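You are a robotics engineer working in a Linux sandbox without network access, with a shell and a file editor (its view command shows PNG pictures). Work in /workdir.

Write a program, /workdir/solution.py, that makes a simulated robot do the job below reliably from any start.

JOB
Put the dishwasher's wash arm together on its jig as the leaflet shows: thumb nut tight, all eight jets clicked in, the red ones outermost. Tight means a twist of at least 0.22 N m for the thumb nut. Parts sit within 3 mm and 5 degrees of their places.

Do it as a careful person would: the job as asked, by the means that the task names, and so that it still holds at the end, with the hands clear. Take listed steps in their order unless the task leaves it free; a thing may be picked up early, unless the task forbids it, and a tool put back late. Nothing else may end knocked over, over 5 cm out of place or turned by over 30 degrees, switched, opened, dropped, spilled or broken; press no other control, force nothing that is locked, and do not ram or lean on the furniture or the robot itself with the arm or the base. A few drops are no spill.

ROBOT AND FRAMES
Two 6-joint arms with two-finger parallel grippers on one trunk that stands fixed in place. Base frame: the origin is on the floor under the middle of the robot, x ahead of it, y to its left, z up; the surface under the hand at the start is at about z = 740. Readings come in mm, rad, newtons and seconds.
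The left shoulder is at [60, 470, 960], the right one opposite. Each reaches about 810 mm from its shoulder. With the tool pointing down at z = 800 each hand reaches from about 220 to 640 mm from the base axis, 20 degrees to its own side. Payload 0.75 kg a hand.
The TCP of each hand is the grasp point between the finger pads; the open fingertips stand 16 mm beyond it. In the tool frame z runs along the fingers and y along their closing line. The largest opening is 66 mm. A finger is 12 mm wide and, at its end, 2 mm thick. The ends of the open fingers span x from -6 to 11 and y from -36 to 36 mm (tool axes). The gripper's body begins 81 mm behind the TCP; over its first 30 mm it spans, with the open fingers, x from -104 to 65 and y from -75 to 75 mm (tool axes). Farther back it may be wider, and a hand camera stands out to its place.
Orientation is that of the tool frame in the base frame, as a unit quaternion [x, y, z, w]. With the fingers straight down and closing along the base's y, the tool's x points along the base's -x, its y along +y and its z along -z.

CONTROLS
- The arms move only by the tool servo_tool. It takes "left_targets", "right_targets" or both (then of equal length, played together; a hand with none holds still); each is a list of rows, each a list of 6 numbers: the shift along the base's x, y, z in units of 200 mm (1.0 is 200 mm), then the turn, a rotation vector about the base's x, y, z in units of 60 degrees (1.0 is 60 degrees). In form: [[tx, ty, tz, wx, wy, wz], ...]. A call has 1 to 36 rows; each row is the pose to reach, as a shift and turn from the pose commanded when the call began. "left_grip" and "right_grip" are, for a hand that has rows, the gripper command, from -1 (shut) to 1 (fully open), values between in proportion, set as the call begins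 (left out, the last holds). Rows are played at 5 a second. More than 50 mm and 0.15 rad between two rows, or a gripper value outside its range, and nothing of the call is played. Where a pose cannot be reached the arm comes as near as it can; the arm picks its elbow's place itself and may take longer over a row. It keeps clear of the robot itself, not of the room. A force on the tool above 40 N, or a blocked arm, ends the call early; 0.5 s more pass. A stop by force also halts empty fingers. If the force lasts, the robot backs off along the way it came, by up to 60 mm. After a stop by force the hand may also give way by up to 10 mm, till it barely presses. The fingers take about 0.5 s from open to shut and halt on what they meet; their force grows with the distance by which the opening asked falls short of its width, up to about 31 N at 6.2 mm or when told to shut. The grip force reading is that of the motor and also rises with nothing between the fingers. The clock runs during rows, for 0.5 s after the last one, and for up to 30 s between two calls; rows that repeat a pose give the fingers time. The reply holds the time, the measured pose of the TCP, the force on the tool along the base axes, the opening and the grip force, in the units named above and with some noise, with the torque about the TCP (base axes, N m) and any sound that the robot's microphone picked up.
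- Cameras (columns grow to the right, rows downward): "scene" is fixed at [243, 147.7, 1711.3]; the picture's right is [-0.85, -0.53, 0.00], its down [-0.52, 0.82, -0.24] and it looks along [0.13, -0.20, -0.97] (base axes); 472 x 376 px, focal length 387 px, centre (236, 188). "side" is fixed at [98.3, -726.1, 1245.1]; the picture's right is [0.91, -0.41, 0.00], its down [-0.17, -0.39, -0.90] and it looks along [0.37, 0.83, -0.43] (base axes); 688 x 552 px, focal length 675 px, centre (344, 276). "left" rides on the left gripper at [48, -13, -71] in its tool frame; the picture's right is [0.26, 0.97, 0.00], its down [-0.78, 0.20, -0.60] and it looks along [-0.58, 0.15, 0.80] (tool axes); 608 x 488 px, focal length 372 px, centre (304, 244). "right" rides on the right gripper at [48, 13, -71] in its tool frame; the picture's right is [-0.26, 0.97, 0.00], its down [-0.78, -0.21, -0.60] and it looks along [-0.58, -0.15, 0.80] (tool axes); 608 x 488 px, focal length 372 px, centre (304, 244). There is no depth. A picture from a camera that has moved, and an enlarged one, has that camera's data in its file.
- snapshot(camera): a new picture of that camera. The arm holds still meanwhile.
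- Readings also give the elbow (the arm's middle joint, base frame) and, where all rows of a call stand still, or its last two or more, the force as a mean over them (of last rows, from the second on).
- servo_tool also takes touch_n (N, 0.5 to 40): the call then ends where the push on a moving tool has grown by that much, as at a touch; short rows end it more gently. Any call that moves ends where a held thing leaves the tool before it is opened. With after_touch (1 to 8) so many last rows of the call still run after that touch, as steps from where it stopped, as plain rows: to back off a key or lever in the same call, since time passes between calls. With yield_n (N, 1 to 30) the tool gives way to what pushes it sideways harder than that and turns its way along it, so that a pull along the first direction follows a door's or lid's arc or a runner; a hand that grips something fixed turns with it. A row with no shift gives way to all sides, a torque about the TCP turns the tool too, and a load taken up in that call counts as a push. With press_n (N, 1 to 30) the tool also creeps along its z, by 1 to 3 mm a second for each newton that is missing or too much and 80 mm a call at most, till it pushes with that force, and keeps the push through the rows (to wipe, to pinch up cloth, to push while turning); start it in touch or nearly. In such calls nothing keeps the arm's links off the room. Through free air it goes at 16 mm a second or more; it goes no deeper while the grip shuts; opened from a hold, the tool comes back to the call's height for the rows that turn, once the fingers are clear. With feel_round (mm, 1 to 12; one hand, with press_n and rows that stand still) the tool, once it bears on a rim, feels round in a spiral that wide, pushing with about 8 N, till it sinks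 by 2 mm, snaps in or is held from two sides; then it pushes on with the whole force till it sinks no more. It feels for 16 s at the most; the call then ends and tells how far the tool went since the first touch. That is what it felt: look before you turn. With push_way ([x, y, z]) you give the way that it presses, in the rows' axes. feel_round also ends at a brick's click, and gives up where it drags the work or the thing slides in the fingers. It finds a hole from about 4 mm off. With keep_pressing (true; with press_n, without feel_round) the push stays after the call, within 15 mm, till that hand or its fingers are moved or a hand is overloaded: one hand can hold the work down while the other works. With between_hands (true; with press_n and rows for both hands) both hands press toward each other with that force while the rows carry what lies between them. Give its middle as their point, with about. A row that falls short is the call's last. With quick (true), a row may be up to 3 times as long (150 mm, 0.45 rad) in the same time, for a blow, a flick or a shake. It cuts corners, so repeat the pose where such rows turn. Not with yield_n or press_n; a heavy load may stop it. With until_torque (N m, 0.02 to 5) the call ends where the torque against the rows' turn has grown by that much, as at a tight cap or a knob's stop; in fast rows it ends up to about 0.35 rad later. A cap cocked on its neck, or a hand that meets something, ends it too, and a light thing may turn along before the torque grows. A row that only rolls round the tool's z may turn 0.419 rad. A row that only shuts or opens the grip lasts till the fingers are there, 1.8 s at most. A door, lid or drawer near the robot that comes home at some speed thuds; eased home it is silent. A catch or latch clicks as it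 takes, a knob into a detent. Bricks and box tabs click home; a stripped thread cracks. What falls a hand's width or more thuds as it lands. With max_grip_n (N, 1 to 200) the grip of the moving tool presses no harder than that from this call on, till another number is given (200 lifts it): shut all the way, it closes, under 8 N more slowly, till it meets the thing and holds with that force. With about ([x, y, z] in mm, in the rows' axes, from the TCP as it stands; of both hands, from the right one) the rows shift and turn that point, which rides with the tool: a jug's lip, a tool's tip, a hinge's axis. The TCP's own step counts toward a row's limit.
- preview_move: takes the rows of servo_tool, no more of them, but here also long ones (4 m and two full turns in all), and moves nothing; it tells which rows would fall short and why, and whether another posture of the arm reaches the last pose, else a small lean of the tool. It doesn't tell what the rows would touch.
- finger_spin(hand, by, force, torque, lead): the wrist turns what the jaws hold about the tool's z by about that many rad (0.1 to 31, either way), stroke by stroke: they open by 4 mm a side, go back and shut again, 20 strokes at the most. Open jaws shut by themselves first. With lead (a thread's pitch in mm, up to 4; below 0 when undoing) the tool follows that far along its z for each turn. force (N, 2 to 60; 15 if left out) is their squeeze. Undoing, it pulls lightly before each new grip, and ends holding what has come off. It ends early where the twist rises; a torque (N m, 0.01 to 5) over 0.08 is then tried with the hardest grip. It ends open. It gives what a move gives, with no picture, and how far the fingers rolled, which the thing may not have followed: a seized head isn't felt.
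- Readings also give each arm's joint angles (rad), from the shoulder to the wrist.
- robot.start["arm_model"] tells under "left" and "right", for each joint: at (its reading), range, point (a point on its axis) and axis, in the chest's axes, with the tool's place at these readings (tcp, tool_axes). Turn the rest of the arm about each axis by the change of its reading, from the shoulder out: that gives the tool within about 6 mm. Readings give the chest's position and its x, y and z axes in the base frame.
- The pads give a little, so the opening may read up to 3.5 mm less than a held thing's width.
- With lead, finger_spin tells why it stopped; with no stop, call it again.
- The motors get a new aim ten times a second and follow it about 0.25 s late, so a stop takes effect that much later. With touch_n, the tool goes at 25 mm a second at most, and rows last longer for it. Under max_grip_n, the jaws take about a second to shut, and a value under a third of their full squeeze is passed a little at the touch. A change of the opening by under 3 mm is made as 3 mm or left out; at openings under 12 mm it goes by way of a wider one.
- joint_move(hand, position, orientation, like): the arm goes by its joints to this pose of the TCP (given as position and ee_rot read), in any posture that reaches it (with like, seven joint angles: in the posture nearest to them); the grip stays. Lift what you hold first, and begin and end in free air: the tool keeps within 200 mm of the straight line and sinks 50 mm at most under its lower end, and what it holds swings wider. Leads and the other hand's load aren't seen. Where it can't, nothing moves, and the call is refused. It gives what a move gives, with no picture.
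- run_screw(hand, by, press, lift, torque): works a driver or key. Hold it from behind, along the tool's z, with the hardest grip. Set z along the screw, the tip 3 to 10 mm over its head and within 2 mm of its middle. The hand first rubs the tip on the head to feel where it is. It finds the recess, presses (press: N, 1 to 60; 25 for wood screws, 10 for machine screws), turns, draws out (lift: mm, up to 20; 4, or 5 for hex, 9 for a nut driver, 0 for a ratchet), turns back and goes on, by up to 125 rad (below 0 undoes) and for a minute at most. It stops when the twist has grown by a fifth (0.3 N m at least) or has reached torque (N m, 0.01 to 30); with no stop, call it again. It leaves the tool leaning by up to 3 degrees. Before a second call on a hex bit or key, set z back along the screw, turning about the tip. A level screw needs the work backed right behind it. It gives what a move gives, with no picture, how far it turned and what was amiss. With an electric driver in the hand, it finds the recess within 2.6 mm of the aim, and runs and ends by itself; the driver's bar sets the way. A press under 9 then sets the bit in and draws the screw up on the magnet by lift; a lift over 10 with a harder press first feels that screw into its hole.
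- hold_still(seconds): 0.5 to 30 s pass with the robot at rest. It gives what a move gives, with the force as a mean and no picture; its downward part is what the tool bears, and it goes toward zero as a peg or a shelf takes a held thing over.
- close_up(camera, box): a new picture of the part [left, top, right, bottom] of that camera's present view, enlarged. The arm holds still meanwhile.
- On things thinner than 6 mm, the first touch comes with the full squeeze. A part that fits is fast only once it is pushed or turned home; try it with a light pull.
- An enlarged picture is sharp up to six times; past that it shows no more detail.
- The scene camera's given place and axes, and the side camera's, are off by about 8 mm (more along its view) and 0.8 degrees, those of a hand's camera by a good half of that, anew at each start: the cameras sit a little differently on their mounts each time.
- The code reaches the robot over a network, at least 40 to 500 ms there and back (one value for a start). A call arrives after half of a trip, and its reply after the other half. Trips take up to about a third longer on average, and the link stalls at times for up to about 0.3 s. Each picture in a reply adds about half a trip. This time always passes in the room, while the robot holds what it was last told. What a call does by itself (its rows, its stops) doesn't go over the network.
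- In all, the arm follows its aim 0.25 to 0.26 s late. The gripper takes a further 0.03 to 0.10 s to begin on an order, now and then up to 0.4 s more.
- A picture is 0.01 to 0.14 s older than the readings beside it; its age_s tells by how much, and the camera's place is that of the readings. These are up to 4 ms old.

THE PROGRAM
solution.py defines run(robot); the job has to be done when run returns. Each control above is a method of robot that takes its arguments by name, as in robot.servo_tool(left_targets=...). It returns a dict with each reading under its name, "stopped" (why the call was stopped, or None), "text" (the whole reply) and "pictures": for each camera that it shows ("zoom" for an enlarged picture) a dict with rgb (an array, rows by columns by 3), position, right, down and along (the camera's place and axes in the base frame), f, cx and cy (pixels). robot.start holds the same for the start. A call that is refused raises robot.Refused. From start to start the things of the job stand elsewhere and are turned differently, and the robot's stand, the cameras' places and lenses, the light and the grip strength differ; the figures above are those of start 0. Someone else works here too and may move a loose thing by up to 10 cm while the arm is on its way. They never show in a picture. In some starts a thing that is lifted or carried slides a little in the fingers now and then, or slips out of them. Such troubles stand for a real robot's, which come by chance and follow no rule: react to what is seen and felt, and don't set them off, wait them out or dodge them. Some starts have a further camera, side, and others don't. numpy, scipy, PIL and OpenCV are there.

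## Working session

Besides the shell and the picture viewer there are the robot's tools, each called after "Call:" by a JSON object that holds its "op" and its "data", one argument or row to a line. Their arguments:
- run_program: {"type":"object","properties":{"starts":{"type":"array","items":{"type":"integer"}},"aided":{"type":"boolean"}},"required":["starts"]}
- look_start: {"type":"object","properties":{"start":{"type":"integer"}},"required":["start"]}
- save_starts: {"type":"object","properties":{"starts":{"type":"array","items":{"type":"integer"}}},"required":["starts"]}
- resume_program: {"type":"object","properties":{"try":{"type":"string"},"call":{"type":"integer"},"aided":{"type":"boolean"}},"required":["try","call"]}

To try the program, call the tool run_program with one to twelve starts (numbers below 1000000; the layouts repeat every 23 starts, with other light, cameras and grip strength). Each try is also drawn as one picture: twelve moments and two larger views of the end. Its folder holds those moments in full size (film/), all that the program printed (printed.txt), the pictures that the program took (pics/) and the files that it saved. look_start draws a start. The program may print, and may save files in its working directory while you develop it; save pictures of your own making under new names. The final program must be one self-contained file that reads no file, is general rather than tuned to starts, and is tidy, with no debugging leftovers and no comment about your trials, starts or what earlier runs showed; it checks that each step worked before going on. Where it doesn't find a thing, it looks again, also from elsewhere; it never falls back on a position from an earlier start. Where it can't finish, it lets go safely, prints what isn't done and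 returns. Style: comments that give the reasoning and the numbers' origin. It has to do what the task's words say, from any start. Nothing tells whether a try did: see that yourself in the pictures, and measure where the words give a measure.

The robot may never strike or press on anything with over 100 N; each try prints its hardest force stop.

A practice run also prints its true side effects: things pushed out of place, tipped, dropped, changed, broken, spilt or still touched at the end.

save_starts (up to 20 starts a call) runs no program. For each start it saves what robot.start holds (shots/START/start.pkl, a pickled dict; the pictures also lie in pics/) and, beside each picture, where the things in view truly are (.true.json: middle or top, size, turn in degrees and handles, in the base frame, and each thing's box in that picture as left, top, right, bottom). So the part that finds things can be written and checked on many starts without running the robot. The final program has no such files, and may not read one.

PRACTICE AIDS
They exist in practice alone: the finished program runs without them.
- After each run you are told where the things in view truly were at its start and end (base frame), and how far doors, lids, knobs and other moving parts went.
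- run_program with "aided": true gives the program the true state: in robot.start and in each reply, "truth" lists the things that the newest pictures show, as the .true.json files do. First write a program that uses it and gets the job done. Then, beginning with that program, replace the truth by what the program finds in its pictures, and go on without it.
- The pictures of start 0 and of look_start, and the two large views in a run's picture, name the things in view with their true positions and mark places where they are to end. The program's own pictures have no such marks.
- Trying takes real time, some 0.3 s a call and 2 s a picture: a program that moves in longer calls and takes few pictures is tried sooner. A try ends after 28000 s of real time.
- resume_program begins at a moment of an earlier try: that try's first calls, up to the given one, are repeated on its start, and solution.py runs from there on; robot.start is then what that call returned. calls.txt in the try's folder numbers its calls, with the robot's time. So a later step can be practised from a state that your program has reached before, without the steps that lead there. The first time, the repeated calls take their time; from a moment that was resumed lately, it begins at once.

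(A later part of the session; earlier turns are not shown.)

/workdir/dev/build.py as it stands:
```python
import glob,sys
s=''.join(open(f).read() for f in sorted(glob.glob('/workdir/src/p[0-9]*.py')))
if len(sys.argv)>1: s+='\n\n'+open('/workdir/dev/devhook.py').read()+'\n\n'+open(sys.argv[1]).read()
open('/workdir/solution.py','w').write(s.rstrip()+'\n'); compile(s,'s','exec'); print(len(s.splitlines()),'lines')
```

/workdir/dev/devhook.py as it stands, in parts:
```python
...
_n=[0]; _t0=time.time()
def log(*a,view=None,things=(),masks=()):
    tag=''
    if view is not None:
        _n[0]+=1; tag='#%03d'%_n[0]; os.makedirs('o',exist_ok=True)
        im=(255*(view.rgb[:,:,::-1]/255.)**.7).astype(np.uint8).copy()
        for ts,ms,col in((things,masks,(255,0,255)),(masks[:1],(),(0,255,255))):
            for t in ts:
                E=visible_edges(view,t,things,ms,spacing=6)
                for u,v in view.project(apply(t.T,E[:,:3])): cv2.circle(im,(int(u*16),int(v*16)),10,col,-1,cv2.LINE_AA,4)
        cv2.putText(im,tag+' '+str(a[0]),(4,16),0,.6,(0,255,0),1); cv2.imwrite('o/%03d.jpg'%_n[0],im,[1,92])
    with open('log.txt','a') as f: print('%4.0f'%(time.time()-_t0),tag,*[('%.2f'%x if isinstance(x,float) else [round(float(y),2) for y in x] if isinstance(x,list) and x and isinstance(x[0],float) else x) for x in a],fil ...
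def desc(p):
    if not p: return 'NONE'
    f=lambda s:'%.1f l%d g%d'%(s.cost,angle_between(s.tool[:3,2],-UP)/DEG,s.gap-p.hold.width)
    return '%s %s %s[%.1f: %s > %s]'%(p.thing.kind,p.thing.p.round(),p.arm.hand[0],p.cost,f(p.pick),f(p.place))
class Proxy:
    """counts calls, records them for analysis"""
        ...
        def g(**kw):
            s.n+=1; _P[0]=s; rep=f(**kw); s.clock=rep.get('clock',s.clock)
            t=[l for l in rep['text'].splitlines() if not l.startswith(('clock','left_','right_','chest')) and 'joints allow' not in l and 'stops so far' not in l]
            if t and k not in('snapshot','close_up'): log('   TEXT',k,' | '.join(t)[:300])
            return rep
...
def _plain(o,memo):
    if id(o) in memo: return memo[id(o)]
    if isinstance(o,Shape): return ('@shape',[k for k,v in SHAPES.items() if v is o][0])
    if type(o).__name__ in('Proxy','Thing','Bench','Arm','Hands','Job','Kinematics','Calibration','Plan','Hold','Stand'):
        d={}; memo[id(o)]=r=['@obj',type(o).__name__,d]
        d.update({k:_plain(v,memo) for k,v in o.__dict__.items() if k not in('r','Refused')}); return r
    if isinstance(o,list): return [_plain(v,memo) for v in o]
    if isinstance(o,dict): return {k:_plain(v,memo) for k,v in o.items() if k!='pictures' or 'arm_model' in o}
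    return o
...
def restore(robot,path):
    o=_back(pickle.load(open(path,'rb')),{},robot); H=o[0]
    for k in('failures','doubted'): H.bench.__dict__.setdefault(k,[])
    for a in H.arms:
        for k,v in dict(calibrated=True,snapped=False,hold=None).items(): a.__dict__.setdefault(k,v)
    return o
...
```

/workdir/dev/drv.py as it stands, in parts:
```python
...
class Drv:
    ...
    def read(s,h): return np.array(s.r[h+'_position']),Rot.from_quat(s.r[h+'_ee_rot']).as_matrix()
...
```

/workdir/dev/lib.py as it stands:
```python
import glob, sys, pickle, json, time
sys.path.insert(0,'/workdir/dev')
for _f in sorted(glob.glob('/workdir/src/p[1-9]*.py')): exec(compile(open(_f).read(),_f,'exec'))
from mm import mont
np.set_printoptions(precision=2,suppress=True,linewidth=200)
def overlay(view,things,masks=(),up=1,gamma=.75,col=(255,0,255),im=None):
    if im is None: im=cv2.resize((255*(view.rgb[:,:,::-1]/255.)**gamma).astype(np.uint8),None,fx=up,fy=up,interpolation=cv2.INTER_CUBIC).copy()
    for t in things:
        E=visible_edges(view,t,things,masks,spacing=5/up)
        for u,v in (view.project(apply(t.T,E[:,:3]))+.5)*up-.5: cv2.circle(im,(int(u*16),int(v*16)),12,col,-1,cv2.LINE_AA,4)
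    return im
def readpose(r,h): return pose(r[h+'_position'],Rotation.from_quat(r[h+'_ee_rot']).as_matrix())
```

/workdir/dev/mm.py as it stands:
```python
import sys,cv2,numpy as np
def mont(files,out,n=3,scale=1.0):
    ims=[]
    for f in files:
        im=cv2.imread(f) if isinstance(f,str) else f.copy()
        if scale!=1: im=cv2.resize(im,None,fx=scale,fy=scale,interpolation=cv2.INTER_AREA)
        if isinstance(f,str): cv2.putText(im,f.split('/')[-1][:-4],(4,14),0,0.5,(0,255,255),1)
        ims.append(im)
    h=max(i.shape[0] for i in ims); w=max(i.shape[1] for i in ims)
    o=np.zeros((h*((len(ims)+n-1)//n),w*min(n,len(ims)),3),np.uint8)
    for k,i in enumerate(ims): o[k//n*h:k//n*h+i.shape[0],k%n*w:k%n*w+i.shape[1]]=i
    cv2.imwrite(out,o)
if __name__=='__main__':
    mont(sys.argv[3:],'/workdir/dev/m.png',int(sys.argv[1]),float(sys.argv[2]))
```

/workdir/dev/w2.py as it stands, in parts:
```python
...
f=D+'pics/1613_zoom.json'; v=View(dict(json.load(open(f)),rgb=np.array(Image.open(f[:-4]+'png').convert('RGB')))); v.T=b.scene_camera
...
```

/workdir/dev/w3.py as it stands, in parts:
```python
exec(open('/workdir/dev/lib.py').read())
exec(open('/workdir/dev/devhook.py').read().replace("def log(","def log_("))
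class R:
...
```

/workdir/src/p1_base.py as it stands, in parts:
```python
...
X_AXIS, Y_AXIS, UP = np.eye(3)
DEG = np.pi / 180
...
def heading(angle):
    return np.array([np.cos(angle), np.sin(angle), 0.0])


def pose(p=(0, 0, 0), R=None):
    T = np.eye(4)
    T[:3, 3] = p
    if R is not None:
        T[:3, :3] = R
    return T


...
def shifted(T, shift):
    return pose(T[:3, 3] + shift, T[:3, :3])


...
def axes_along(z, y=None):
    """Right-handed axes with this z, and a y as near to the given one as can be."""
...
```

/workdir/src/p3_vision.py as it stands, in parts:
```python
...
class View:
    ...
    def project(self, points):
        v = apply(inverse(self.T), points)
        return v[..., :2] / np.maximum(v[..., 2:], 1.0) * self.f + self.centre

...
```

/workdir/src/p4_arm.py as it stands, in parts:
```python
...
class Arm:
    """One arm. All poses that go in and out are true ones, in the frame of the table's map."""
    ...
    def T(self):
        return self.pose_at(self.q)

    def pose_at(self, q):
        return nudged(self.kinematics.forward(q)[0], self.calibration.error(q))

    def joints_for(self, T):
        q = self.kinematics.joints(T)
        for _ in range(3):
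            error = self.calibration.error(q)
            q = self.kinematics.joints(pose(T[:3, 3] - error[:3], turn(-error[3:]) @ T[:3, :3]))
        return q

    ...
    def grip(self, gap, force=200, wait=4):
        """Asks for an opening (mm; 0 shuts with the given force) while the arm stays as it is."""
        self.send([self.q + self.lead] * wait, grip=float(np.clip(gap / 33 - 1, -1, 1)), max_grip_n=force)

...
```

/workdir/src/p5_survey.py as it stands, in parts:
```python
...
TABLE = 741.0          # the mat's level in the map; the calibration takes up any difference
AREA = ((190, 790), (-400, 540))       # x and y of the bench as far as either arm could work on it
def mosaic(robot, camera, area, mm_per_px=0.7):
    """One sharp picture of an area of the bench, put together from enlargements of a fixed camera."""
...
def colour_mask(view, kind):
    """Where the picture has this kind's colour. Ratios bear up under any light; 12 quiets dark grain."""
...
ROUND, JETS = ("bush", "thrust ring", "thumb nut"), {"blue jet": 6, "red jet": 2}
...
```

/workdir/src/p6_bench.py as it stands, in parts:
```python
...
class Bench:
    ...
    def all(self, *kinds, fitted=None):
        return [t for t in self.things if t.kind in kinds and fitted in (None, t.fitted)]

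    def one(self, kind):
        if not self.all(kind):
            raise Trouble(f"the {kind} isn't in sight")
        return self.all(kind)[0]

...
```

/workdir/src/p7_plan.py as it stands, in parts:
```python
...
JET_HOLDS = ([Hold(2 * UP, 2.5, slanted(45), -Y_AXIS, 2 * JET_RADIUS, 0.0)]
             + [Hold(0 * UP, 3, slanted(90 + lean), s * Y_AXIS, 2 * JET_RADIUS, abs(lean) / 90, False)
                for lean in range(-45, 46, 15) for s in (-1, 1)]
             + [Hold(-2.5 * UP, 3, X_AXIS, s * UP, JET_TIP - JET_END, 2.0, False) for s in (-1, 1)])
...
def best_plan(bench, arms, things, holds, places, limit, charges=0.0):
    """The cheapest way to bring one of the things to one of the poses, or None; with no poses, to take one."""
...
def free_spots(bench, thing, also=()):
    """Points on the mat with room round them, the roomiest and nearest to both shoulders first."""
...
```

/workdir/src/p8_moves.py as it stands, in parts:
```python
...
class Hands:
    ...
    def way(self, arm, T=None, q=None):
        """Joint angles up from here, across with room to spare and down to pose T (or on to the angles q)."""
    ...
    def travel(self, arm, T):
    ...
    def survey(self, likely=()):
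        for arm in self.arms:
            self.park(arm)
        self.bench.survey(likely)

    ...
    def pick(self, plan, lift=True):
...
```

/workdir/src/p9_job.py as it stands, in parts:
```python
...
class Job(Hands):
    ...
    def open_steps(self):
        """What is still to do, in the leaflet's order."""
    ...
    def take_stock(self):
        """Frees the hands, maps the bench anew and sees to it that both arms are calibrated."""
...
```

```bash
cd /workdir; dev/T 031 | cut -c1-130
```

```text
== /workdir/runs/031_start23 8 detours, 8 snaps
181 put the thumb nut on the thumb nut doesn't line up with its place 
== /workdir/runs/031_start24 8 detours, 8 snaps
39 make room the blue jet can't be taken as it lies 
== /workdir/runs/031_start25 7 detours, 5 snaps
26 heard: thud | stopped in row 16 (right hand): the held thing left the tool
27 make room the right arm was stopped in row 16 (right hand): the held thing left the tool
32 make room a blue jet isn't where it was 
8 646 > blue jet no loose blue jet is in sight 
== /workdir/runs/031_start26 4 detours, 8 snaps
96 left OOR: row 1 (row 1: the arm is stretched; short by 19.0 mm and 0.07 rad)
== /workdir/runs/031_start27 6 detours, 8 snaps
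291 > blue jet the blue jet can't be taken as it lies 
== /workdir/runs/031_start28 8 detours, 8 snaps
2 36 make room the red jet can't be taken as it lies 
83 make room the red jet has shifted too far in the fingers 
== /workdir/runs/031_start29 5 detours, 5 snaps
9 134 put the wash arm on the wash arm is stuck over its place 
605 > blue jet the blue jet isn't seen in the fingers 
715 heard: thud | stopped in row 10 (left hand): the held thing left the tool
716 > blue jet the left arm was stopped in row 10 (left hand): the held thing left the tool
717 heard: thud, thud
8 927 > blue jet no loose blue jet is in sight 
== /workdir/runs/031_start30 5 detours, 5 snaps
79 make room the left hand's picture doesn't match the map 
80 stopped in row 1 (left hand): the held thing left the tool
167 put the wash arm on the wash arm is stuck over its place 
8 656 > blue jet no loose blue jet is in sight 
== /workdir/runs/031_start31 8 detours, 8 snaps
78 stopped in row 8 (right hand): the held thing left the tool
79 put the wash arm on the right arm was stopped in row 8 (right hand): the held thing left the tool
561 right OOR: row 1 (row 1: the arm can't take that pose from this posture; short by 0.0 mm and 0.052 rad)
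709 > blue jet the blue jet can't be taken as it lies 
== /workdir/runs/031_start32 9 detours, 8 snaps
28 make room the red jet has shifted too far in the fingers 
135 put the wash arm on the wash arm is stuck over its place 
221 put the thumb nut on the thumb nut doesn't line up with its place 
246 stopped in row 5 (right hand): the held thing left the tool
247 put the thumb nut on the right arm was stopped in row 5 (right hand): the held thing left the tool
== /workdir/runs/031_start33 6 detours, 8 snaps
49 put the bush on the bush isn't where it was 
196 put the thumb nut on the thumb nut doesn't line up with its place 
== /workdir/runs/031_start34 9 detours, 8 snaps
```

```bash
cd /workdir; dev/L 031_start25 8 36 | grep -v ' r \['; echo; dev/L 031_start29 695 725 | grep -v ' r \['; echo; dev/L 031_start30 60 90| grep -v ' r \['; echo;  dev/L 031_start31 62 92| grep -v ' r \['
```

```text
 100 #006 look right unsure 0.016 score 0.92 [-0.36 -0.05 -1.01 -0.03 0.03 -0.]
 100 CHECKPOINT stock call 52 clock 88.60
 124 detour blue jet [522. -122. 749.] r[4.5: 1.7 l14 g5 > 2.6 l15 g14]
 140 #007 look right unsure 0.030 score 0.81 [-0.95 -1.96 -0.11 -0.71 0.17 0.]
 142 #008 look right unsure 0.008 score 0.83 [0.27 -0.19 -0.2 0.02 -0.01 -0.01]
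 142 locate blue jet 0.77 80 []
 145 #009 look right unsure 0.007 score 0.80 [-0.01 0.06 0.11 0.12 0.08 -0.02]
 145 close 0.83 112
 152 reach 7 [-0.77 0.34 -0.1 0.07 0.06 -0.11]
 154 gripped 15.60 33.30
 158 #010 held blue jet [0.8] [0.41 -0.03 0.22 -0.02 -0.06 0.05]
 162 TEXT servo_tool heard: thud | stopped in row 16 (right hand): the held thing left the tool; the commanded pose is now the measured one
 162 TROUBLE make room the right arm was stopped in row 16 (right hand): the held thing left the tool; the commanded pose is now the measured one 
 181 CHECKPOINT stock call 88 clock 145.90
 192 detour blue jet [476. 73. 755.] l[9.4: 3.0 l14 g5 > 6.4 l15 g9]
 204 #011 look left unsure 0.016 score 0.82 [-0.17 -0.41 0.44 0.21 0.16 0.13]
 204 locate blue jet 0.64 66 []
 204 TROUBLE make room a blue jet isn't where it was 
 222 CHECKPOINT stock call 107 clock 178.70
 244 detour blue jet [476. 73. 755.] l[9.4: 2.9 l14 g5 > 6.5 l15 g9]
 257 #012 look left unsure 0.003 score 0.82 [-0.05 -0.21 -0.04 -0.02 -0. 0.01]
 257 locate blue jet 0.71 62 []

1736 press off [0.29 0.29 0.29] tilt 0.2 F [0.8 0. 19.1] M [0.14 -0.27 -0.04] lead [-11. 54. 11. -25. -5. -4.]
1738 press off [-0.22 0.31 -0.21] tilt 0.1 F [3. -0.8 18.3] M [0.22 -0.26 -0.05] lead [-12. 64. 7. -34. 2. -5.]
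1741 press off [-0.51 0.22 -0.83] tilt 0.2 F [3. -1. 22.1] M [0.19 -0.27 -0.04] lead [-11. 69. 15. -33. -6. -2.]
1744 TEXT servo_tool heard: snap
1744 eased off [-0.4 0.4 -1.23] tilt 0.2 F [-3.8 3.3 13.1] M [-0.01 -0.03 -0.03] lead [-10. 37. 0. -1. 0. -9.]
1752 CHECKPOINT DONE click in a blue jet call 894 clock 1424.30
1759 detour blue jet [415. -3. 749.] l[4.5: 1.2 l14 g14 > 3.2 l15 g14]
1774 #120 look left unsure 0.007 score 0.82 [0.58 -0.42 0.58 -0.03 -0.02 -0.02]
1774 locate blue jet 0.82 88 []
1775 #121 look left unsure 0.006 score 0.77 [0.16 0.2 0.24 0.02 0.01 0.01]
1775 close 0.85 104
1780 reach 6 [0.19 0.88 0.62 0.08 0.15 -0.13]
1781 gripped 15.40 30.40
1784 #122 held blue jet [0.79] [0.11 0.04 0.38 0.15 -1.46 -0.44]
1787 TEXT servo_tool heard: thud | stopped in row 10 (left hand): the held thing left the tool; the commanded pose is now the measured one
1787 TROUBLE click in a blue jet the left arm was stopped in row 10 (left hand): the held thing left the tool; the commanded pose is now the measured one 
1788 TEXT servo_tool heard: thud, thud
1805 #123 in place blue jet 0.55 None None
1805 #124 in place red jet 0.55 None None
1805 CHECKPOINT stock call 929 clock 1479.00
1811 detour blue jet [472. 240. 749.] l[5.2: 2.1 l21 g5 > 3.0 l15 g14]
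1818 #125 look left unsure 0.007 score 0.85 [0.85 -0.08 -0.33 -0.02 0.03 -0.18]
1818 locate blue jet 0.85 72 []
1821 #126 look left unsure 0.005 score 0.81 [0.21 0.35 -0.17 -0.02 0.04 0.01]
1821 close 0.84 95

 260 locate blue jet 0.75 77 []
 262 #019 look left unsure 0.004 score 0.87 [-0.03 -0.01 0.07 0.04 0.01 0.06]
 262 close 0.82 114
 271 reach 10 [-0.73 1.05 0.13 0.08 0.14 -0.05]
 273 gripped 26.90 27.20
 278 #020 held blue jet [0.78] [0.97 -0.11 0.07 -0.04 5.02 -0.88]
 293 #021 look left unsure 0.011 score 0.37 [0.16 0.47 0.32 0.02 0.03 -0.02]
 293 #022 look left unsure 0.045 score 0.37 [0.16 0.47 0.32 0.02 0.03 -0.02]
 294 #023 look left unsure 0.097 score 0.37 [0.16 0.47 0.32 0.02 0.03 -0.02]
 294 TROUBLE make room the left hand's picture doesn't match the map 
 296 TEXT servo_tool stopped in row 1 (left hand): the held thing left the tool; the commanded pose is now the measured one
 312 CHECKPOINT stock call 151 clock 250.10
 313 CHECKPOINT DONE make room call 151 clock 250.10
 314 plan bush [413. 49. 741.] l[1.9: 0.8 l14 g14 > 0.9 l15 g14]
 328 #024 look left unsure 0.120 score 0.91 [0.35 -1.83 -0.04 0.41 -0.23 -0.07]
 330 #025 look left unsure 0.010 score 0.90 [0.48 0.32 0.2 -0.01 0. 0.01]
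 330 locate bush 0.89 157 []
 333 #026 look left unsure 0.009 score 0.88 [-0.27 -0.01 0.17 -0.04 -0.09 -0.02]
 333 close 0.94 224

 209 reach 22 [-0.69 0.72 0.04 0.16 0.24 -0.08]
 210 gripped 30.20 32.80
 223 way out [-0. -110. 0.] -0.49 20.40 0.24
 231 TEXT servo_tool stopped in row 8 (right hand): the held thing left the tool; the commanded pose is now the measured one
 231 TROUBLE put the wash arm on the right arm was stopped in row 8 (right hand): the held thing left the tool; the commanded pose is now the measured one 
 245 #015 in place wash arm 0.55 None None
 248 CHECKPOINT stock call 144 clock 187.50
 249 plan wash arm [640. -43. 741.] r[6.4: 3.2 l40 g14 > 1.9 l40 g14]
 264 #016 look right unsure 0.009 score 0.83 [-0.98 -0.58 0.23 -0.02 0.19 -0.]
 264 locate wash arm 0.93 216 []
 267 #017 look right unsure 0.006 score 0.84 [-0.32 -0.32 0.43 -0.06 0.05 0.02]
 267 close 0.90 373
```

```bash
cd /workdir; ls runs/031_start25 | head -30; sed -n 60,75p runs/031_start25/calls.txt | cut -c1-400; ls runs/031_start25/film; ls runs/031_start25/pics | head -5
```

```text
calls.txt
cp107.pkl
cp1109.pkl
cp1232.pkl
cp1355.pkl
cp137.pkl
cp1478.pkl
cp152.pkl
cp1601.pkl
cp170.pkl
cp189.pkl
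cp216.pkl
cp235.pkl
cp257.pkl
cp284.pkl
cp300.pkl
cp418.pkl
cp433.pkl
cp453.pkl
cp494.pkl
cp514.pkl
cp52.pkl
cp566.pkl
cp588.pkl
cp646.pkl
cp668.pkl
cp714.pkl
cp738.pkl
cp863.pkl
cp88.pkl
60 116.8 s servo_tool
61 117.1 s snapshot
62 118.8 s servo_tool
63 119.9 s servo_tool
64 121.0 s servo_tool
65 122.0 s servo_tool
66 123.2 s servo_tool
67 124.2 s servo_tool
68 125.3 s servo_tool
69 126.4 s servo_tool
70 128.2 s servo_tool
71 130.6 s servo_tool
72 130.9 s snapshot
73 135.2 s servo_tool
74 137.0 s servo_tool
75 141.9 s servo_tool
00_0s.png
01_62s.png
02_164s.png
03_277s.png
04_534s.png
05_825s.png
06_1134s.png
07_1397s.png
08_1908s.png
09_2346s.png
10_3041s.png
11_3275s.png
000_left.json
000_left.png
000_right.json
000_right.png
000_scene.json
```

View /workdir/runs/031_start25/o/010.jpg

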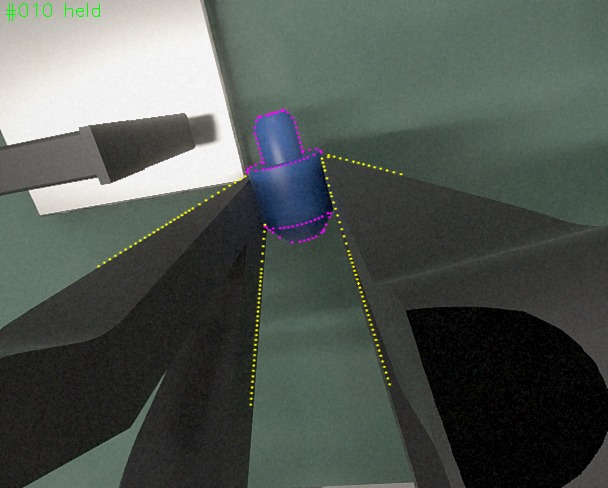

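```bash
cd /workdir; cat > dev/w4.py <<'EOF'
exec(open('/workdir/dev/lib.py').read())
exec(open('/workdir/dev/devhook.py').read().replace("def log(","def log_("))
class R:
    class Refused(Exception): pass
class Done(Exception): pass
def show(H,plan):
    print(desc(plan),'to',plan.place.T[:3,3]); arm=plan.arm
    here=shifted(plan.pick.tool,30*UP); q0=arm.joints_for(here)
    Arm.q=property(lambda s:q0); Arm.gap=property(lambda s:16)
    arm.held,arm.in_hand=plan.thing,plan.hold.in_hand
    P=np.array([arm.pose_at(q)[:3,3] for q in H.way(arm,shifted(plan.place.tool,16*UP))])
    for i,p in enumerate(P): print(i+1,(p-[0,0,TABLE]).round(),((p-P[i-1])*5).round() if i else '')
    raise Done
Job.relay=show
H,=restore(R(),sys.argv[1]); print('mat',H.bench.one('mat').p)
n,step,kind=H.open_steps()[0]
try: step(kind)
except Done: pass
EOF
python dev/w4.py runs/031_start25/cp52.pkl; python dev/w4.py runs/031_start29/cp894.pkl
```

```text
mat [456.45  -7.79 741.  ]
blue jet [ 522. -122.  749.] r[4.5: 1.7 l14 g5 > 2.6 l15 g14] to [ 384.34 -227.11  749.5 ]
1 [ 523. -129.   57.] 
2 [ 523. -129.   75.] [ 0.  0. 88.]
3 [ 523. -129.   93.] [ 0.  0. 88.]
4 [ 523. -129.  100.] [ 0.  0. 37.]
5 [ 516. -135.  101.] [-32. -30.   3.]
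6 [ 497. -152.  102.] [-98. -87.   7.]
7 [ 466. -178.  103.] [-156. -127.    4.]
8 [ 429. -205.  102.] [-182. -136.   -3.]
9 [ 400. -226.  101.] [-148. -104.   -7.]
10 [ 388. -234.  100.] [-57. -39.  -4.]
11 [ 388. -234.   96.] [ -0.   0. -21.]
12 [ 388. -234.   84.] [ -0.   0. -59.]
13 [ 388. -234.   68.] [ -0.   0. -80.]
14 [ 388. -234.   52.] [ -0.   0. -80.]
15 [ 388. -234.   40.] [ -0.   0. -59.]
16 [ 388. -234.   36.] [ -0.   0. -21.]
mat [494.72 111.92 741.  ]
blue jet [415.  -3. 749.] l[4.5: 1.2 l14 g14 > 3.2 l15 g14] to [543.8  332.13 749.5 ]
1 [412.   4.  55.] 
2 [412.   4.  68.] [-0.  0. 65.]
3 [412.   4.  87.] [-0.  0. 97.]
4 [412.   4. 110.] [  0.   0. 115.]
5 [412.   4. 133.] [  0.   0. 115.]
6 [412.   4. 152.] [ 0.  0. 97.]
7 [412.   4. 165.] [ 0.  0. 65.]
8 [412.   4. 170.] [ 0.  0. 23.]
9 [413.   5. 170.] [ 2.  3. -0.]
10 [414.   7. 170.] [ 7.  9. -1.]
11 [417.  10. 170.] [12. 15. -1.]
12 [420.  14. 169.] [17. 21. -2.]
13 [424.  19. 169.] [21. 27. -2.]
14 [429.  26. 168.] [25. 33. -2.]
15 [435.  33. 168.] [28. 38. -3.]
16 [441.  42. 167.] [31. 44. -3.]
17 [448.  52. 167.] [34. 49. -3.]
18 [455.  63. 166.] [35. 54. -3.]
19 [462.  74. 166.] [37. 58. -2.]
20 [470.  87. 165.] [37. 62. -2.]
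21 [477. 100. 165.] [37. 66. -2.]
22 [484. 114. 165.] [37. 69. -2.]
23 [492. 128. 164.] [35. 72. -1.]
24 [498. 143. 164.] [34. 74. -1.]
25 [505. 158. 164.] [32. 75. -0.]
26 [511. 173. 164.] [30. 75.  0.]
27 [516. 188. 164.] [27. 75.  1.]
28 [521. 203. 165.] [24. 74.  1.]
29 [525. 218. 165.] [22. 73.  2.]
30 [529. 232. 165.] [19. 71.  2.]
31 [532. 245. 166.] [16. 68.  2.]
32 [535. 258. 166.] [14. 64.  2.]
33 [537. 270. 167.] [11. 60.  3.]
34 [539. 281. 167.] [ 9. 55.  3.]
35 [540. 291. 168.] [ 7. 50.  3.]
36 [541. 300. 168.] [ 6. 44.  2.]
37 [542. 307. 169.] [ 4. 38.  2.]
38 [543. 313. 169.] [ 3. 31.  2.]
39 [543. 318. 170.] [ 2. 25.  2.]
40 [544. 322. 170.] [ 1. 18.  1.]
41 [544. 324. 170.] [ 1. 11.  1.]
42 [544. 325. 170.] [0. 4. 0.]
43 [544. 325. 167.] [ -0.   0. -14.]
44 [544. 325. 159.] [ -0.   0. -40.]
45 [544. 325. 147.] [ -0.   0. -62.]
46 [544. 325. 131.] [ -0.   0. -80.]
47 [544. 325. 113.] [ -0.   0. -92.]
48 [544. 325.  93.] [ -0.   0. -95.]
49 [544. 325.  75.] [ -0.  -0. -92.]
50 [544. 325.  59.] [ -0.  -0. -80.]
51 [544. 325.  47.] [ -0.  -0. -62.]
52 [544. 325.  39.] [ -0.  -0. -40.]
53 [544. 325.  36.] [ -0.  -0. -14.]
```

```bash
cd /workdir; dev/L 031_start30 9 66 | grep -v ' r \[' | head -50; python dev/mm.py 2 1 runs/031_start30/o/020.jpg runs/031_start30/o/021.jpg
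```

```text
 110 CHECKPOINT stock call 53 clock 85.20
 132 detour blue jet [524. -77. 749.] r[4.5: 1.3 l15 g14 > 3.1 l15 g14]
 142 #007 look right unsure 0.017 score 0.87 [-1.44 0.47 0.67 0.02 0.08 -0.05]
 142 locate blue jet 0.90 76 []
 145 #008 look right unsure 0.009 score 0.85 [-0.06 -0.28 0.33 -0.07 -0.02 -0.02]
 145 close 0.91 113
 151 reach 6 [0.75 0.59 0.29 -0.13 -0.08 -0.18]
 152 gripped 15.60 27.40
 156 #009 held blue jet [0.88] [-0.17 -0.02 -0.09 0.08 0.6 0.35]
 164 #010 look right unsure 0.026 score 0.81 [-1.49 -1.49 0.24 -0.2 0.41 -0.07]
 167 #011 look right unsure 0.018 score 0.74 [-0.35 -0.31 0.12 0.09 -0.04 0.04]
 167 #012 held blue jet [0.75, 0.89] [0.16 -0.05 -0.09 0.07 0.65 0.55]
 173 reach 5 [0.4 0.77 -0.32 -0.03 0.14 0.04]
 184 detour red jet [513. 223. 749.] l[4.4: 1.5 l14 g9 > 3.0 l0 g14]
 197 #013 look left unsure 0.017 score 0.84 [0.46 -0.99 0.51 -0.01 0.01 0.06]
 197 locate red jet 0.84 90 []
 199 #014 look left unsure 0.006 score 0.78 [-0.37 0.31 -0.28 -0.06 -0.03 0.05]
 199 close 0.85 122
 206 reach 8 [-0.08 0.14 0.72 0.07 0.03 -0.1]
 208 gripped 15.60 26.90
 212 #015 held red jet [0.82] [-0.48 0.01 0.02 -0. 0.5 0.31]
 221 #016 look left unsure 0.023 score 0.72 [-0.16 2.02 0.35 0.4 -0.07 0.03]
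 221 #017 held red jet [0.83] [-0.02 0. 0.09 0. -0.28 -0.]
 227 reach 6 [-0.72 0.15 -0.58 0.24 0.38 -0.2]
 243 detour blue jet [492. 83. 755.] l[7.7: 2.7 l15 g14 > 2.9 l15 g14]
 260 #018 look left unsure 0.014 score 0.88 [1.38 -0.21 0.15 0.07 -0.35 -0.18]
 260 locate blue jet 0.75 77 []
 262 #019 look left unsure 0.004 score 0.87 [-0.03 -0.01 0.07 0.04 0.01 0.06]
 262 close 0.82 114
```

View /workdir/dev/m.png

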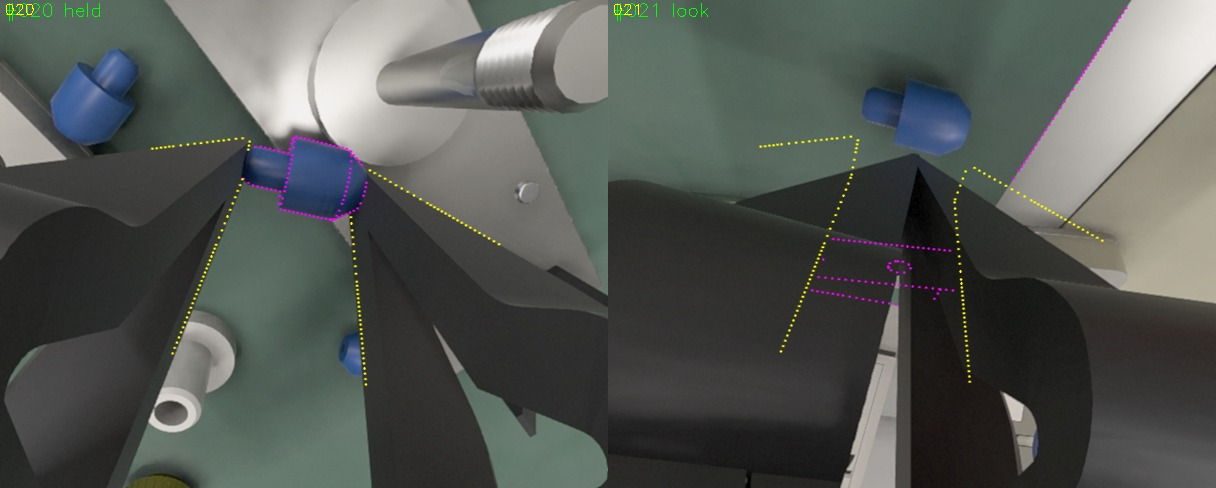

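```bash
cd /workdir; sed -n 905,917p runs/031_start29/calls.txt; dev/L 031_start32 236 252 | grep -v ' r \['; ls runs/031_start30/pics | wc -l;  dev/L 031_start30 | grep -n "CHECKPOINT\|detour\|plan" | head -40 | cut -c1-120
```

```text
905 1454.3 s servo_tool
906 1455.3 s servo_tool
907 1456.3 s servo_tool
908 1457.3 s servo_tool
909 1458.3 s servo_tool
910 1460.1 s servo_tool
911 1462.3 s servo_tool
912 1462.6 s snapshot
913 1465.8 s servo_tool
914 1467.4 s servo_tool
915 1472.3 s servo_tool
916 1477.1 s servo_tool
917 1479.0 s servo_tool
 620 locate thumb nut 0.97 76 []
 622 #054 look right unsure 0.007 score 0.91 [-0.07 -0.04 0.04 0.01 -0. 0.03]
 622 close 0.95 117
 626 reach 4 [0.21 -1.05 0.32 -0.48 0.4 0.1]
 628 gripped 32.50 33.10
 631 #055 held thumb nut [0.69, 0.9] [0.12 -0.15 1.29 0.74 0.69 -0.13]
 633 TEXT servo_tool stopped in row 5 (right hand): the held thing left the tool; the commanded pose is now the measured one
 633 TROUBLE put the thumb nut on the right arm was stopped in row 5 (right hand): the held thing left the tool; the commanded pose is now the measured one 
 651 #056 in place blue jet 0.55 None None
 651 #057 in place red jet 0.55 None None
 651 CHECKPOINT stock call 359 clock 487.20
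 652 plan thumb nut [349. -211. 742.] r[1.7: 0.6 l12 g14 > 0.9 l15 g14]
 659 #058 look right unsure 0.006 score 0.91 [-0.1 -0.14 -0.15 -0.02 0.01 0.]
894
9: 110 CHECKPOINT stock call 53 clock 85.20
10: 132 detour blue jet [524. -77. 749.] r[4.5: 1.3 l15 g14 > 3.1 l15 g14]
33: 184 detour red jet [513. 223. 749.] l[4.4: 1.5 l14 g9 > 3.0 l0 g14]
58: 243 detour blue jet [492. 83. 755.] l[7.7: 2.7 l15 g14 > 2.9 l15 g14]
81: 312 CHECKPOINT stock call 151 clock 250.10
82: 313 CHECKPOINT DONE make room call 151 clock 250.10
83: 314 plan bush [413. 49. 741.] l[1.9: 0.8 l14 g14 > 0.9 l15 g14]
97: 349 CHECKPOINT bush over call 170 clock 288.50
121: 386 CHECKPOINT DONE put the bush on call 194 clock 313.00
122: 388 plan wash arm [635. 233. 741.] l[2.8: 1.4 l24 g14 > 0.9 l25 g14]
138: 427 CHECKPOINT wash arm over call 215 clock 349.60
189: 520 CHECKPOINT DONE put the wash arm on call 268 clock 416.90
190: 523 CHECKPOINT DONE make room call 268 clock 416.90
191: 524 plan thrust ring [351. 61. 741.] l[1.8: 0.7 l9 g14 > 0.9 l10 g14]
202: 566 CHECKPOINT thrust ring over call 284 clock 454.20
223: 601 CHECKPOINT DONE put the thrust ring on call 305 clock 475.50
224: 602 plan thumb nut [347. -3. 741.] l[1.8: 0.8 l14 g14 > 0.8 l15 g14]
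236: 653 CHECKPOINT thumb nut over call 325 clock 524.80
251: 673 CHECKPOINT DONE put the thumb nut on call 340 clock 540.50
340: 976 CHECKPOINT DONE tighten the thumb nut call 448 clock 803.60
341: 976 plan blue jet [553. 307. 749.] l[2.2: 1.0 l44 g14 > 1.2 l45 g14]
352:1010 CHECKPOINT blue jet over call 463 clock 834.70
377:1062 CHECKPOINT DONE click in a blue jet call 486 clock 859.20
378:1062 plan blue jet [358. -114. 750.] r[2.2: 0.9 l45 g14 > 1.3 l45 g14]
390:1109 CHECKPOINT blue jet over call 505 clock 905.90
408:1144 CHECKPOINT DONE click in a blue jet call 521 clock 923.00
409:1145 plan blue jet [327. -148. 749.] r[2.8: 1.3 l46 g14 > 1.5 l45 g14]
422:1177 CHECKPOINT blue jet over call 538 clock 954.30
465:1284 CHECKPOINT DONE click in a blue jet call 583 clock 1001.30
466:1294 detour blue jet [454. 133. 749.] l[4.3: 1.1 l0 g9 > 3.2 l0 g14]
485:1341 plan blue jet [357. 26. 750.] l[2.3: 1.1 l45 g14 > 1.2 l45 g14]
497:1370 CHECKPOINT blue jet over call 625 clock 1080.70
518:1418 CHECKPOINT DONE click in a blue jet call 645 clock 1102.90
519:1424 detour blue jet [469. 6. 750.] l[5.4: 2.1 l22 g5 > 3.1 l15 g14]
542:1472 plan blue jet [593. 309. 750.] l[2.2: 1.0 l45 g14 > 1.2 l45 g14]
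553:1502 CHECKPOINT blue jet over call 689 clock 1183.70
589:1570 CHECKPOINT DONE click in a blue jet call 727 clock 1223.80
659:1747 CHECKPOINT stock call 849 clock 1448.70
729:1921 CHECKPOINT stock call 970 clock 1673.80
799:2089 CHECKPOINT stock call 1091 clock 1899.30
```

```bash
cd /workdir; cat dev/w1.py; ls runs/031_start30/pics | head -24; cat runs/031_start30/pics/001_*.json | head -30
```

```text
exec(open('/workdir/dev/lib.py').read())
exec(open('/workdir/dev/devhook.py').read())
def log(*a,**k): pass
class R:
    class Refused(Exception): pass
H,=restore(R(),'/workdir/runs/025_start8/cp91.pkl')
b=H.bench; arm=H.arms[1]
for t in b.things: print(t.kind,t.p,t.axis)
print(b.area, arm.kinematics.low, arm.kinematics.high)
bar=b.one('wash arm')
pl=fitting_plan(b,H.arms,[bar],H.goals('wash arm'),16); print(desc(pl),pl.pick.tool,pl.place.tool)
q0=arm.joints_for(shifted(pl.pick.tool,30*UP)); print(arm.joints_for(pl.pick.tool),q0)
Arm.q=property(lambda s:q0); Arm.gap=property(lambda s:30.2)
arm.held,arm.in_hand=bar,pl.hold.in_hand
p=H.way(arm,shifted(pl.place.tool,73*UP)); held=apply(arm.in_hand,bar.shape.skin(8))
for c in p:
    B=arm.pose_at(c)@arm.in_hand
    print(B[:3,3],B[:3,0],c,round(b.clearance(arm.pose_at(c),30,[bar],held,680)))
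000_left.json
000_left.png
000_right.json
000_right.png
000_scene.json
000_scene.png
000_side.json
000_side.png
009_zoom.json
009_zoom.png
010_zoom.json
010_zoom.png
011_zoom.json
011_zoom.png
012_zoom.json
012_zoom.png
013_zoom.json
013_zoom.png
014_zoom.json
014_zoom.png
015_zoom.json
015_zoom.png
016_zoom.json
016_zoom.pngcat: 'runs/031_start30/pics/001_*.json': No such file or directory
```

```bash
cd /workdir; cat dev/w2.py | head -30; cat runs/031_start30/pics/009_zoom.json | tr -d ' \n' | cut -c1-500; cat > dev/rp.py <<'EOF'
"""replays the saved scene enlargements of a run: view_of(run, first_call) -> mosaic View"""
exec(open('/workdir/dev/lib.py').read())
exec(open('/workdir/dev/devhook.py').read().replace("def log(","def log_("))
import os
class R:
    class Refused(Exception): pass
def pic(path):
    d=json.load(open(path[:-4]+'.json')); d=d.get('camera',d) if isinstance(d.get('camera'),dict) else d
    d=dict(d); d['rgb']=cv2.imread(path)[:,:,::-1].copy(); return d
class Replay:
    def __init__(s,run,start,after=0):
        s.start=start; s.files=[f for f in sorted(glob.glob(f'/workdir/runs/{run}/pics/*_zoom.png'),key=lambda f:int(os.path.basename(f).split('_')[0])) if int(os.path.basename(f).split('_')[0])>after]
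    def close_up(s,**k): return {'pictures':{'zoom':pic(s.files.pop(0))}}
def load(run,cp=None):
    cps=sorted(glob.glob(f'/workdir/runs/{run}/cp*.pkl'),key=lambda f:int(f.split('cp')[-1][:-4]))
    return restore(R(),f'/workdir/runs/{run}/cp{cp}.pkl' if cp else cps[0])[0]
def first_view(run):
    H=load(run); return H,mosaic(Replay(run,H.bench.robot.start),'scene',AREA)
EOF
cat > dev/w5.py <<'EOF'
exec(open('/workdir/dev/rp.py').read())
H,v=first_view(sys.argv[1]); v.T=H.bench.scene_camera
for t in H.bench.things: print(t.kind,t.p)
im=overlay(v,H.bench.things)
u,w=v.project(H.bench.one('jig').p+[0,0,10]).astype(int)
m=colour_mask(v,'blue jet').astype(np.uint8)*255
cv2.imwrite('/workdir/dev/m.png',cv2.resize(np.hstack([im[w-110:w+90,u-130:u+130],np.dstack([m]*3)[w-110:w+90,u-130:u+130]]),None,fx=2.5,fy=2.5,interpolation=cv2.INTER_CUBIC))
EOF
python dev/w5.py 031_start30
```

```text
exec(open('/workdir/dev/lib.py').read())
exec(open('/workdir/dev/devhook.py').read())
def log(*a,**k): pass
from PIL import Image
class R:
    class Refused(Exception): pass
D='/workdir/runs/024_start6/'
H,=restore(R(),D+'cp1039.pkl'); b=H.bench; print(b.area)
P=np.array([318,-40,752.]); k=0
for f in sorted(glob.glob(D+'pics/*.json'),key=lambda f:int(f.split('/')[-1].split('_')[0]))[-75:]:
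    p=dict(json.load(open(f)),rgb=np.array(Image.open(f[:-4]+'png').convert('RGB'))); v=View(p)
    if 'zoom' in f: v.T=b.scene_camera
    if v.shows(P[None],30)[0] and k<8:
        u=v.project(P).astype(int); im=v.rgb[max(u[1]-70,0):u[1]+70,max(u[0]-70,0):u[0]+70,::-1]
        cv2.imwrite('/tmp/j%d.png'%k,cv2.resize(im,None,fx=2.5,fy=2.5,interpolation=cv2.INTER_CUBIC)); k+=1; print(f)
f=D+'pics/1613_zoom.json'; v=View(dict(json.load(open(f)),rgb=np.array(Image.open(f[:-4]+'png').convert('RGB')))); v.T=b.scene_camera
for t in find_jets(v,'blue jet',b.area,b.things): print(t.p,t.axis)
{"position":[18.8,-143.5,2044.4],"right":[0.4744,-0.8803,0.0],"down":[-0.8196,-0.4418,-0.3647],"along":[0.3211,0.173,-0.9311],"f":1962.7,"cx":801.0,"cy":639.9,"age_s":0.053}
mat [506.54  88.21 741.  ]
tray [437.32 446.16 741.  ]
jig [522.06  88.06 741.  ]
drainer [396.   207.64 741.  ]
wash arm [635.31 232.79 741.  ]
thumb nut [346.78  -3.09 741.  ]
bush [412.93  48.59 741.  ]
thrust ring [351.02  60.98 741.  ]
blue jet [ 326.93 -148.16  749.49]
blue jet [469.1    5.63 749.5 ]
blue jet [453.59 132.99 749.47]
blue jet [524.   -76.59 749.47]
blue jet [492.01  82.57 755.48]
red jet [317.47 250.68 749.46]
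red jet [512.79 222.59 749.44]
```

View /workdir/dev/m.png

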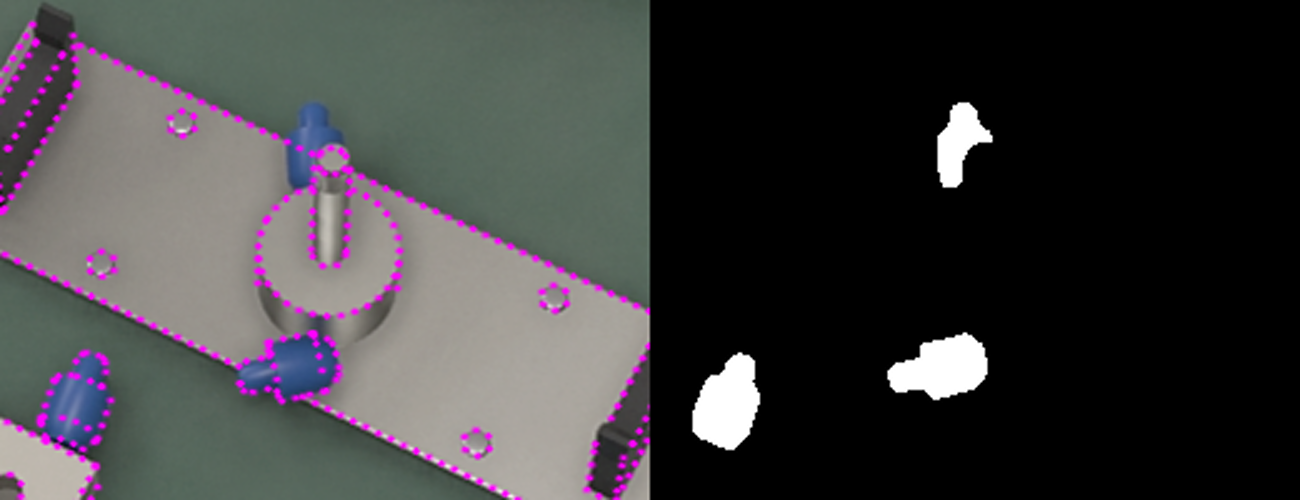

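```bash
cd /workdir; cat > dev/e23.py <<'EOF'
def run(robot):
    H=Job(Proxy(robot)); H.take_stock(); b=H.bench; g=np.random.default_rng(int(b.one('jig').p[1]*100)%1000)
    conds=[(h,t) for h in (22,45,85,150) for t in (0,45,90)]; g.shuffle(conds)
    for h,t in conds:
        try:
            jets=b.all(*JETS); spots=free_spots(b,jets[0]); mid=b.one('mat').p
            spots=sorted(spots,key=lambda s:np.linalg.norm((s-mid)*[1,.6,0]))[:3]
            places=[pose(s+(8.5+h)*UP,axes_along(np.cos(t*DEG)*heading(a*DEG)+np.sin(t*DEG)*UP)) for s in spots for a in range(0,360,60)]
            plan=best_plan(b,H.arms,jets,JET_HOLDS[:-2],places,12)
            if not plan: continue
            H.pick(plan); arm=plan.arm; H.travel(arm,plan.place.tool); at=(arm.T@arm.in_hand)[:3,3]; kind=plan.thing.kind
            rest=[x.p for x in jets if x is not plan.thing]
            arm.grip(50,wait=10); arm.held=None; H.survey()
            new=[x for x in b.all(kind) if min(np.linalg.norm(x.p-p) for p in rest)>6]
            print('D',h,t,'%.0f'%(at[2]-TABLE-8.5),*(['%.0f'%np.linalg.norm((x.p-at)[:2]) for x in new] or ['lost']))
        except Exception as e:
            log('TROUBLE',traceback.format_exc()); H.take_stock()
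EOF
python dev/build.py dev/e23.py
```

```text
2156 lines
```

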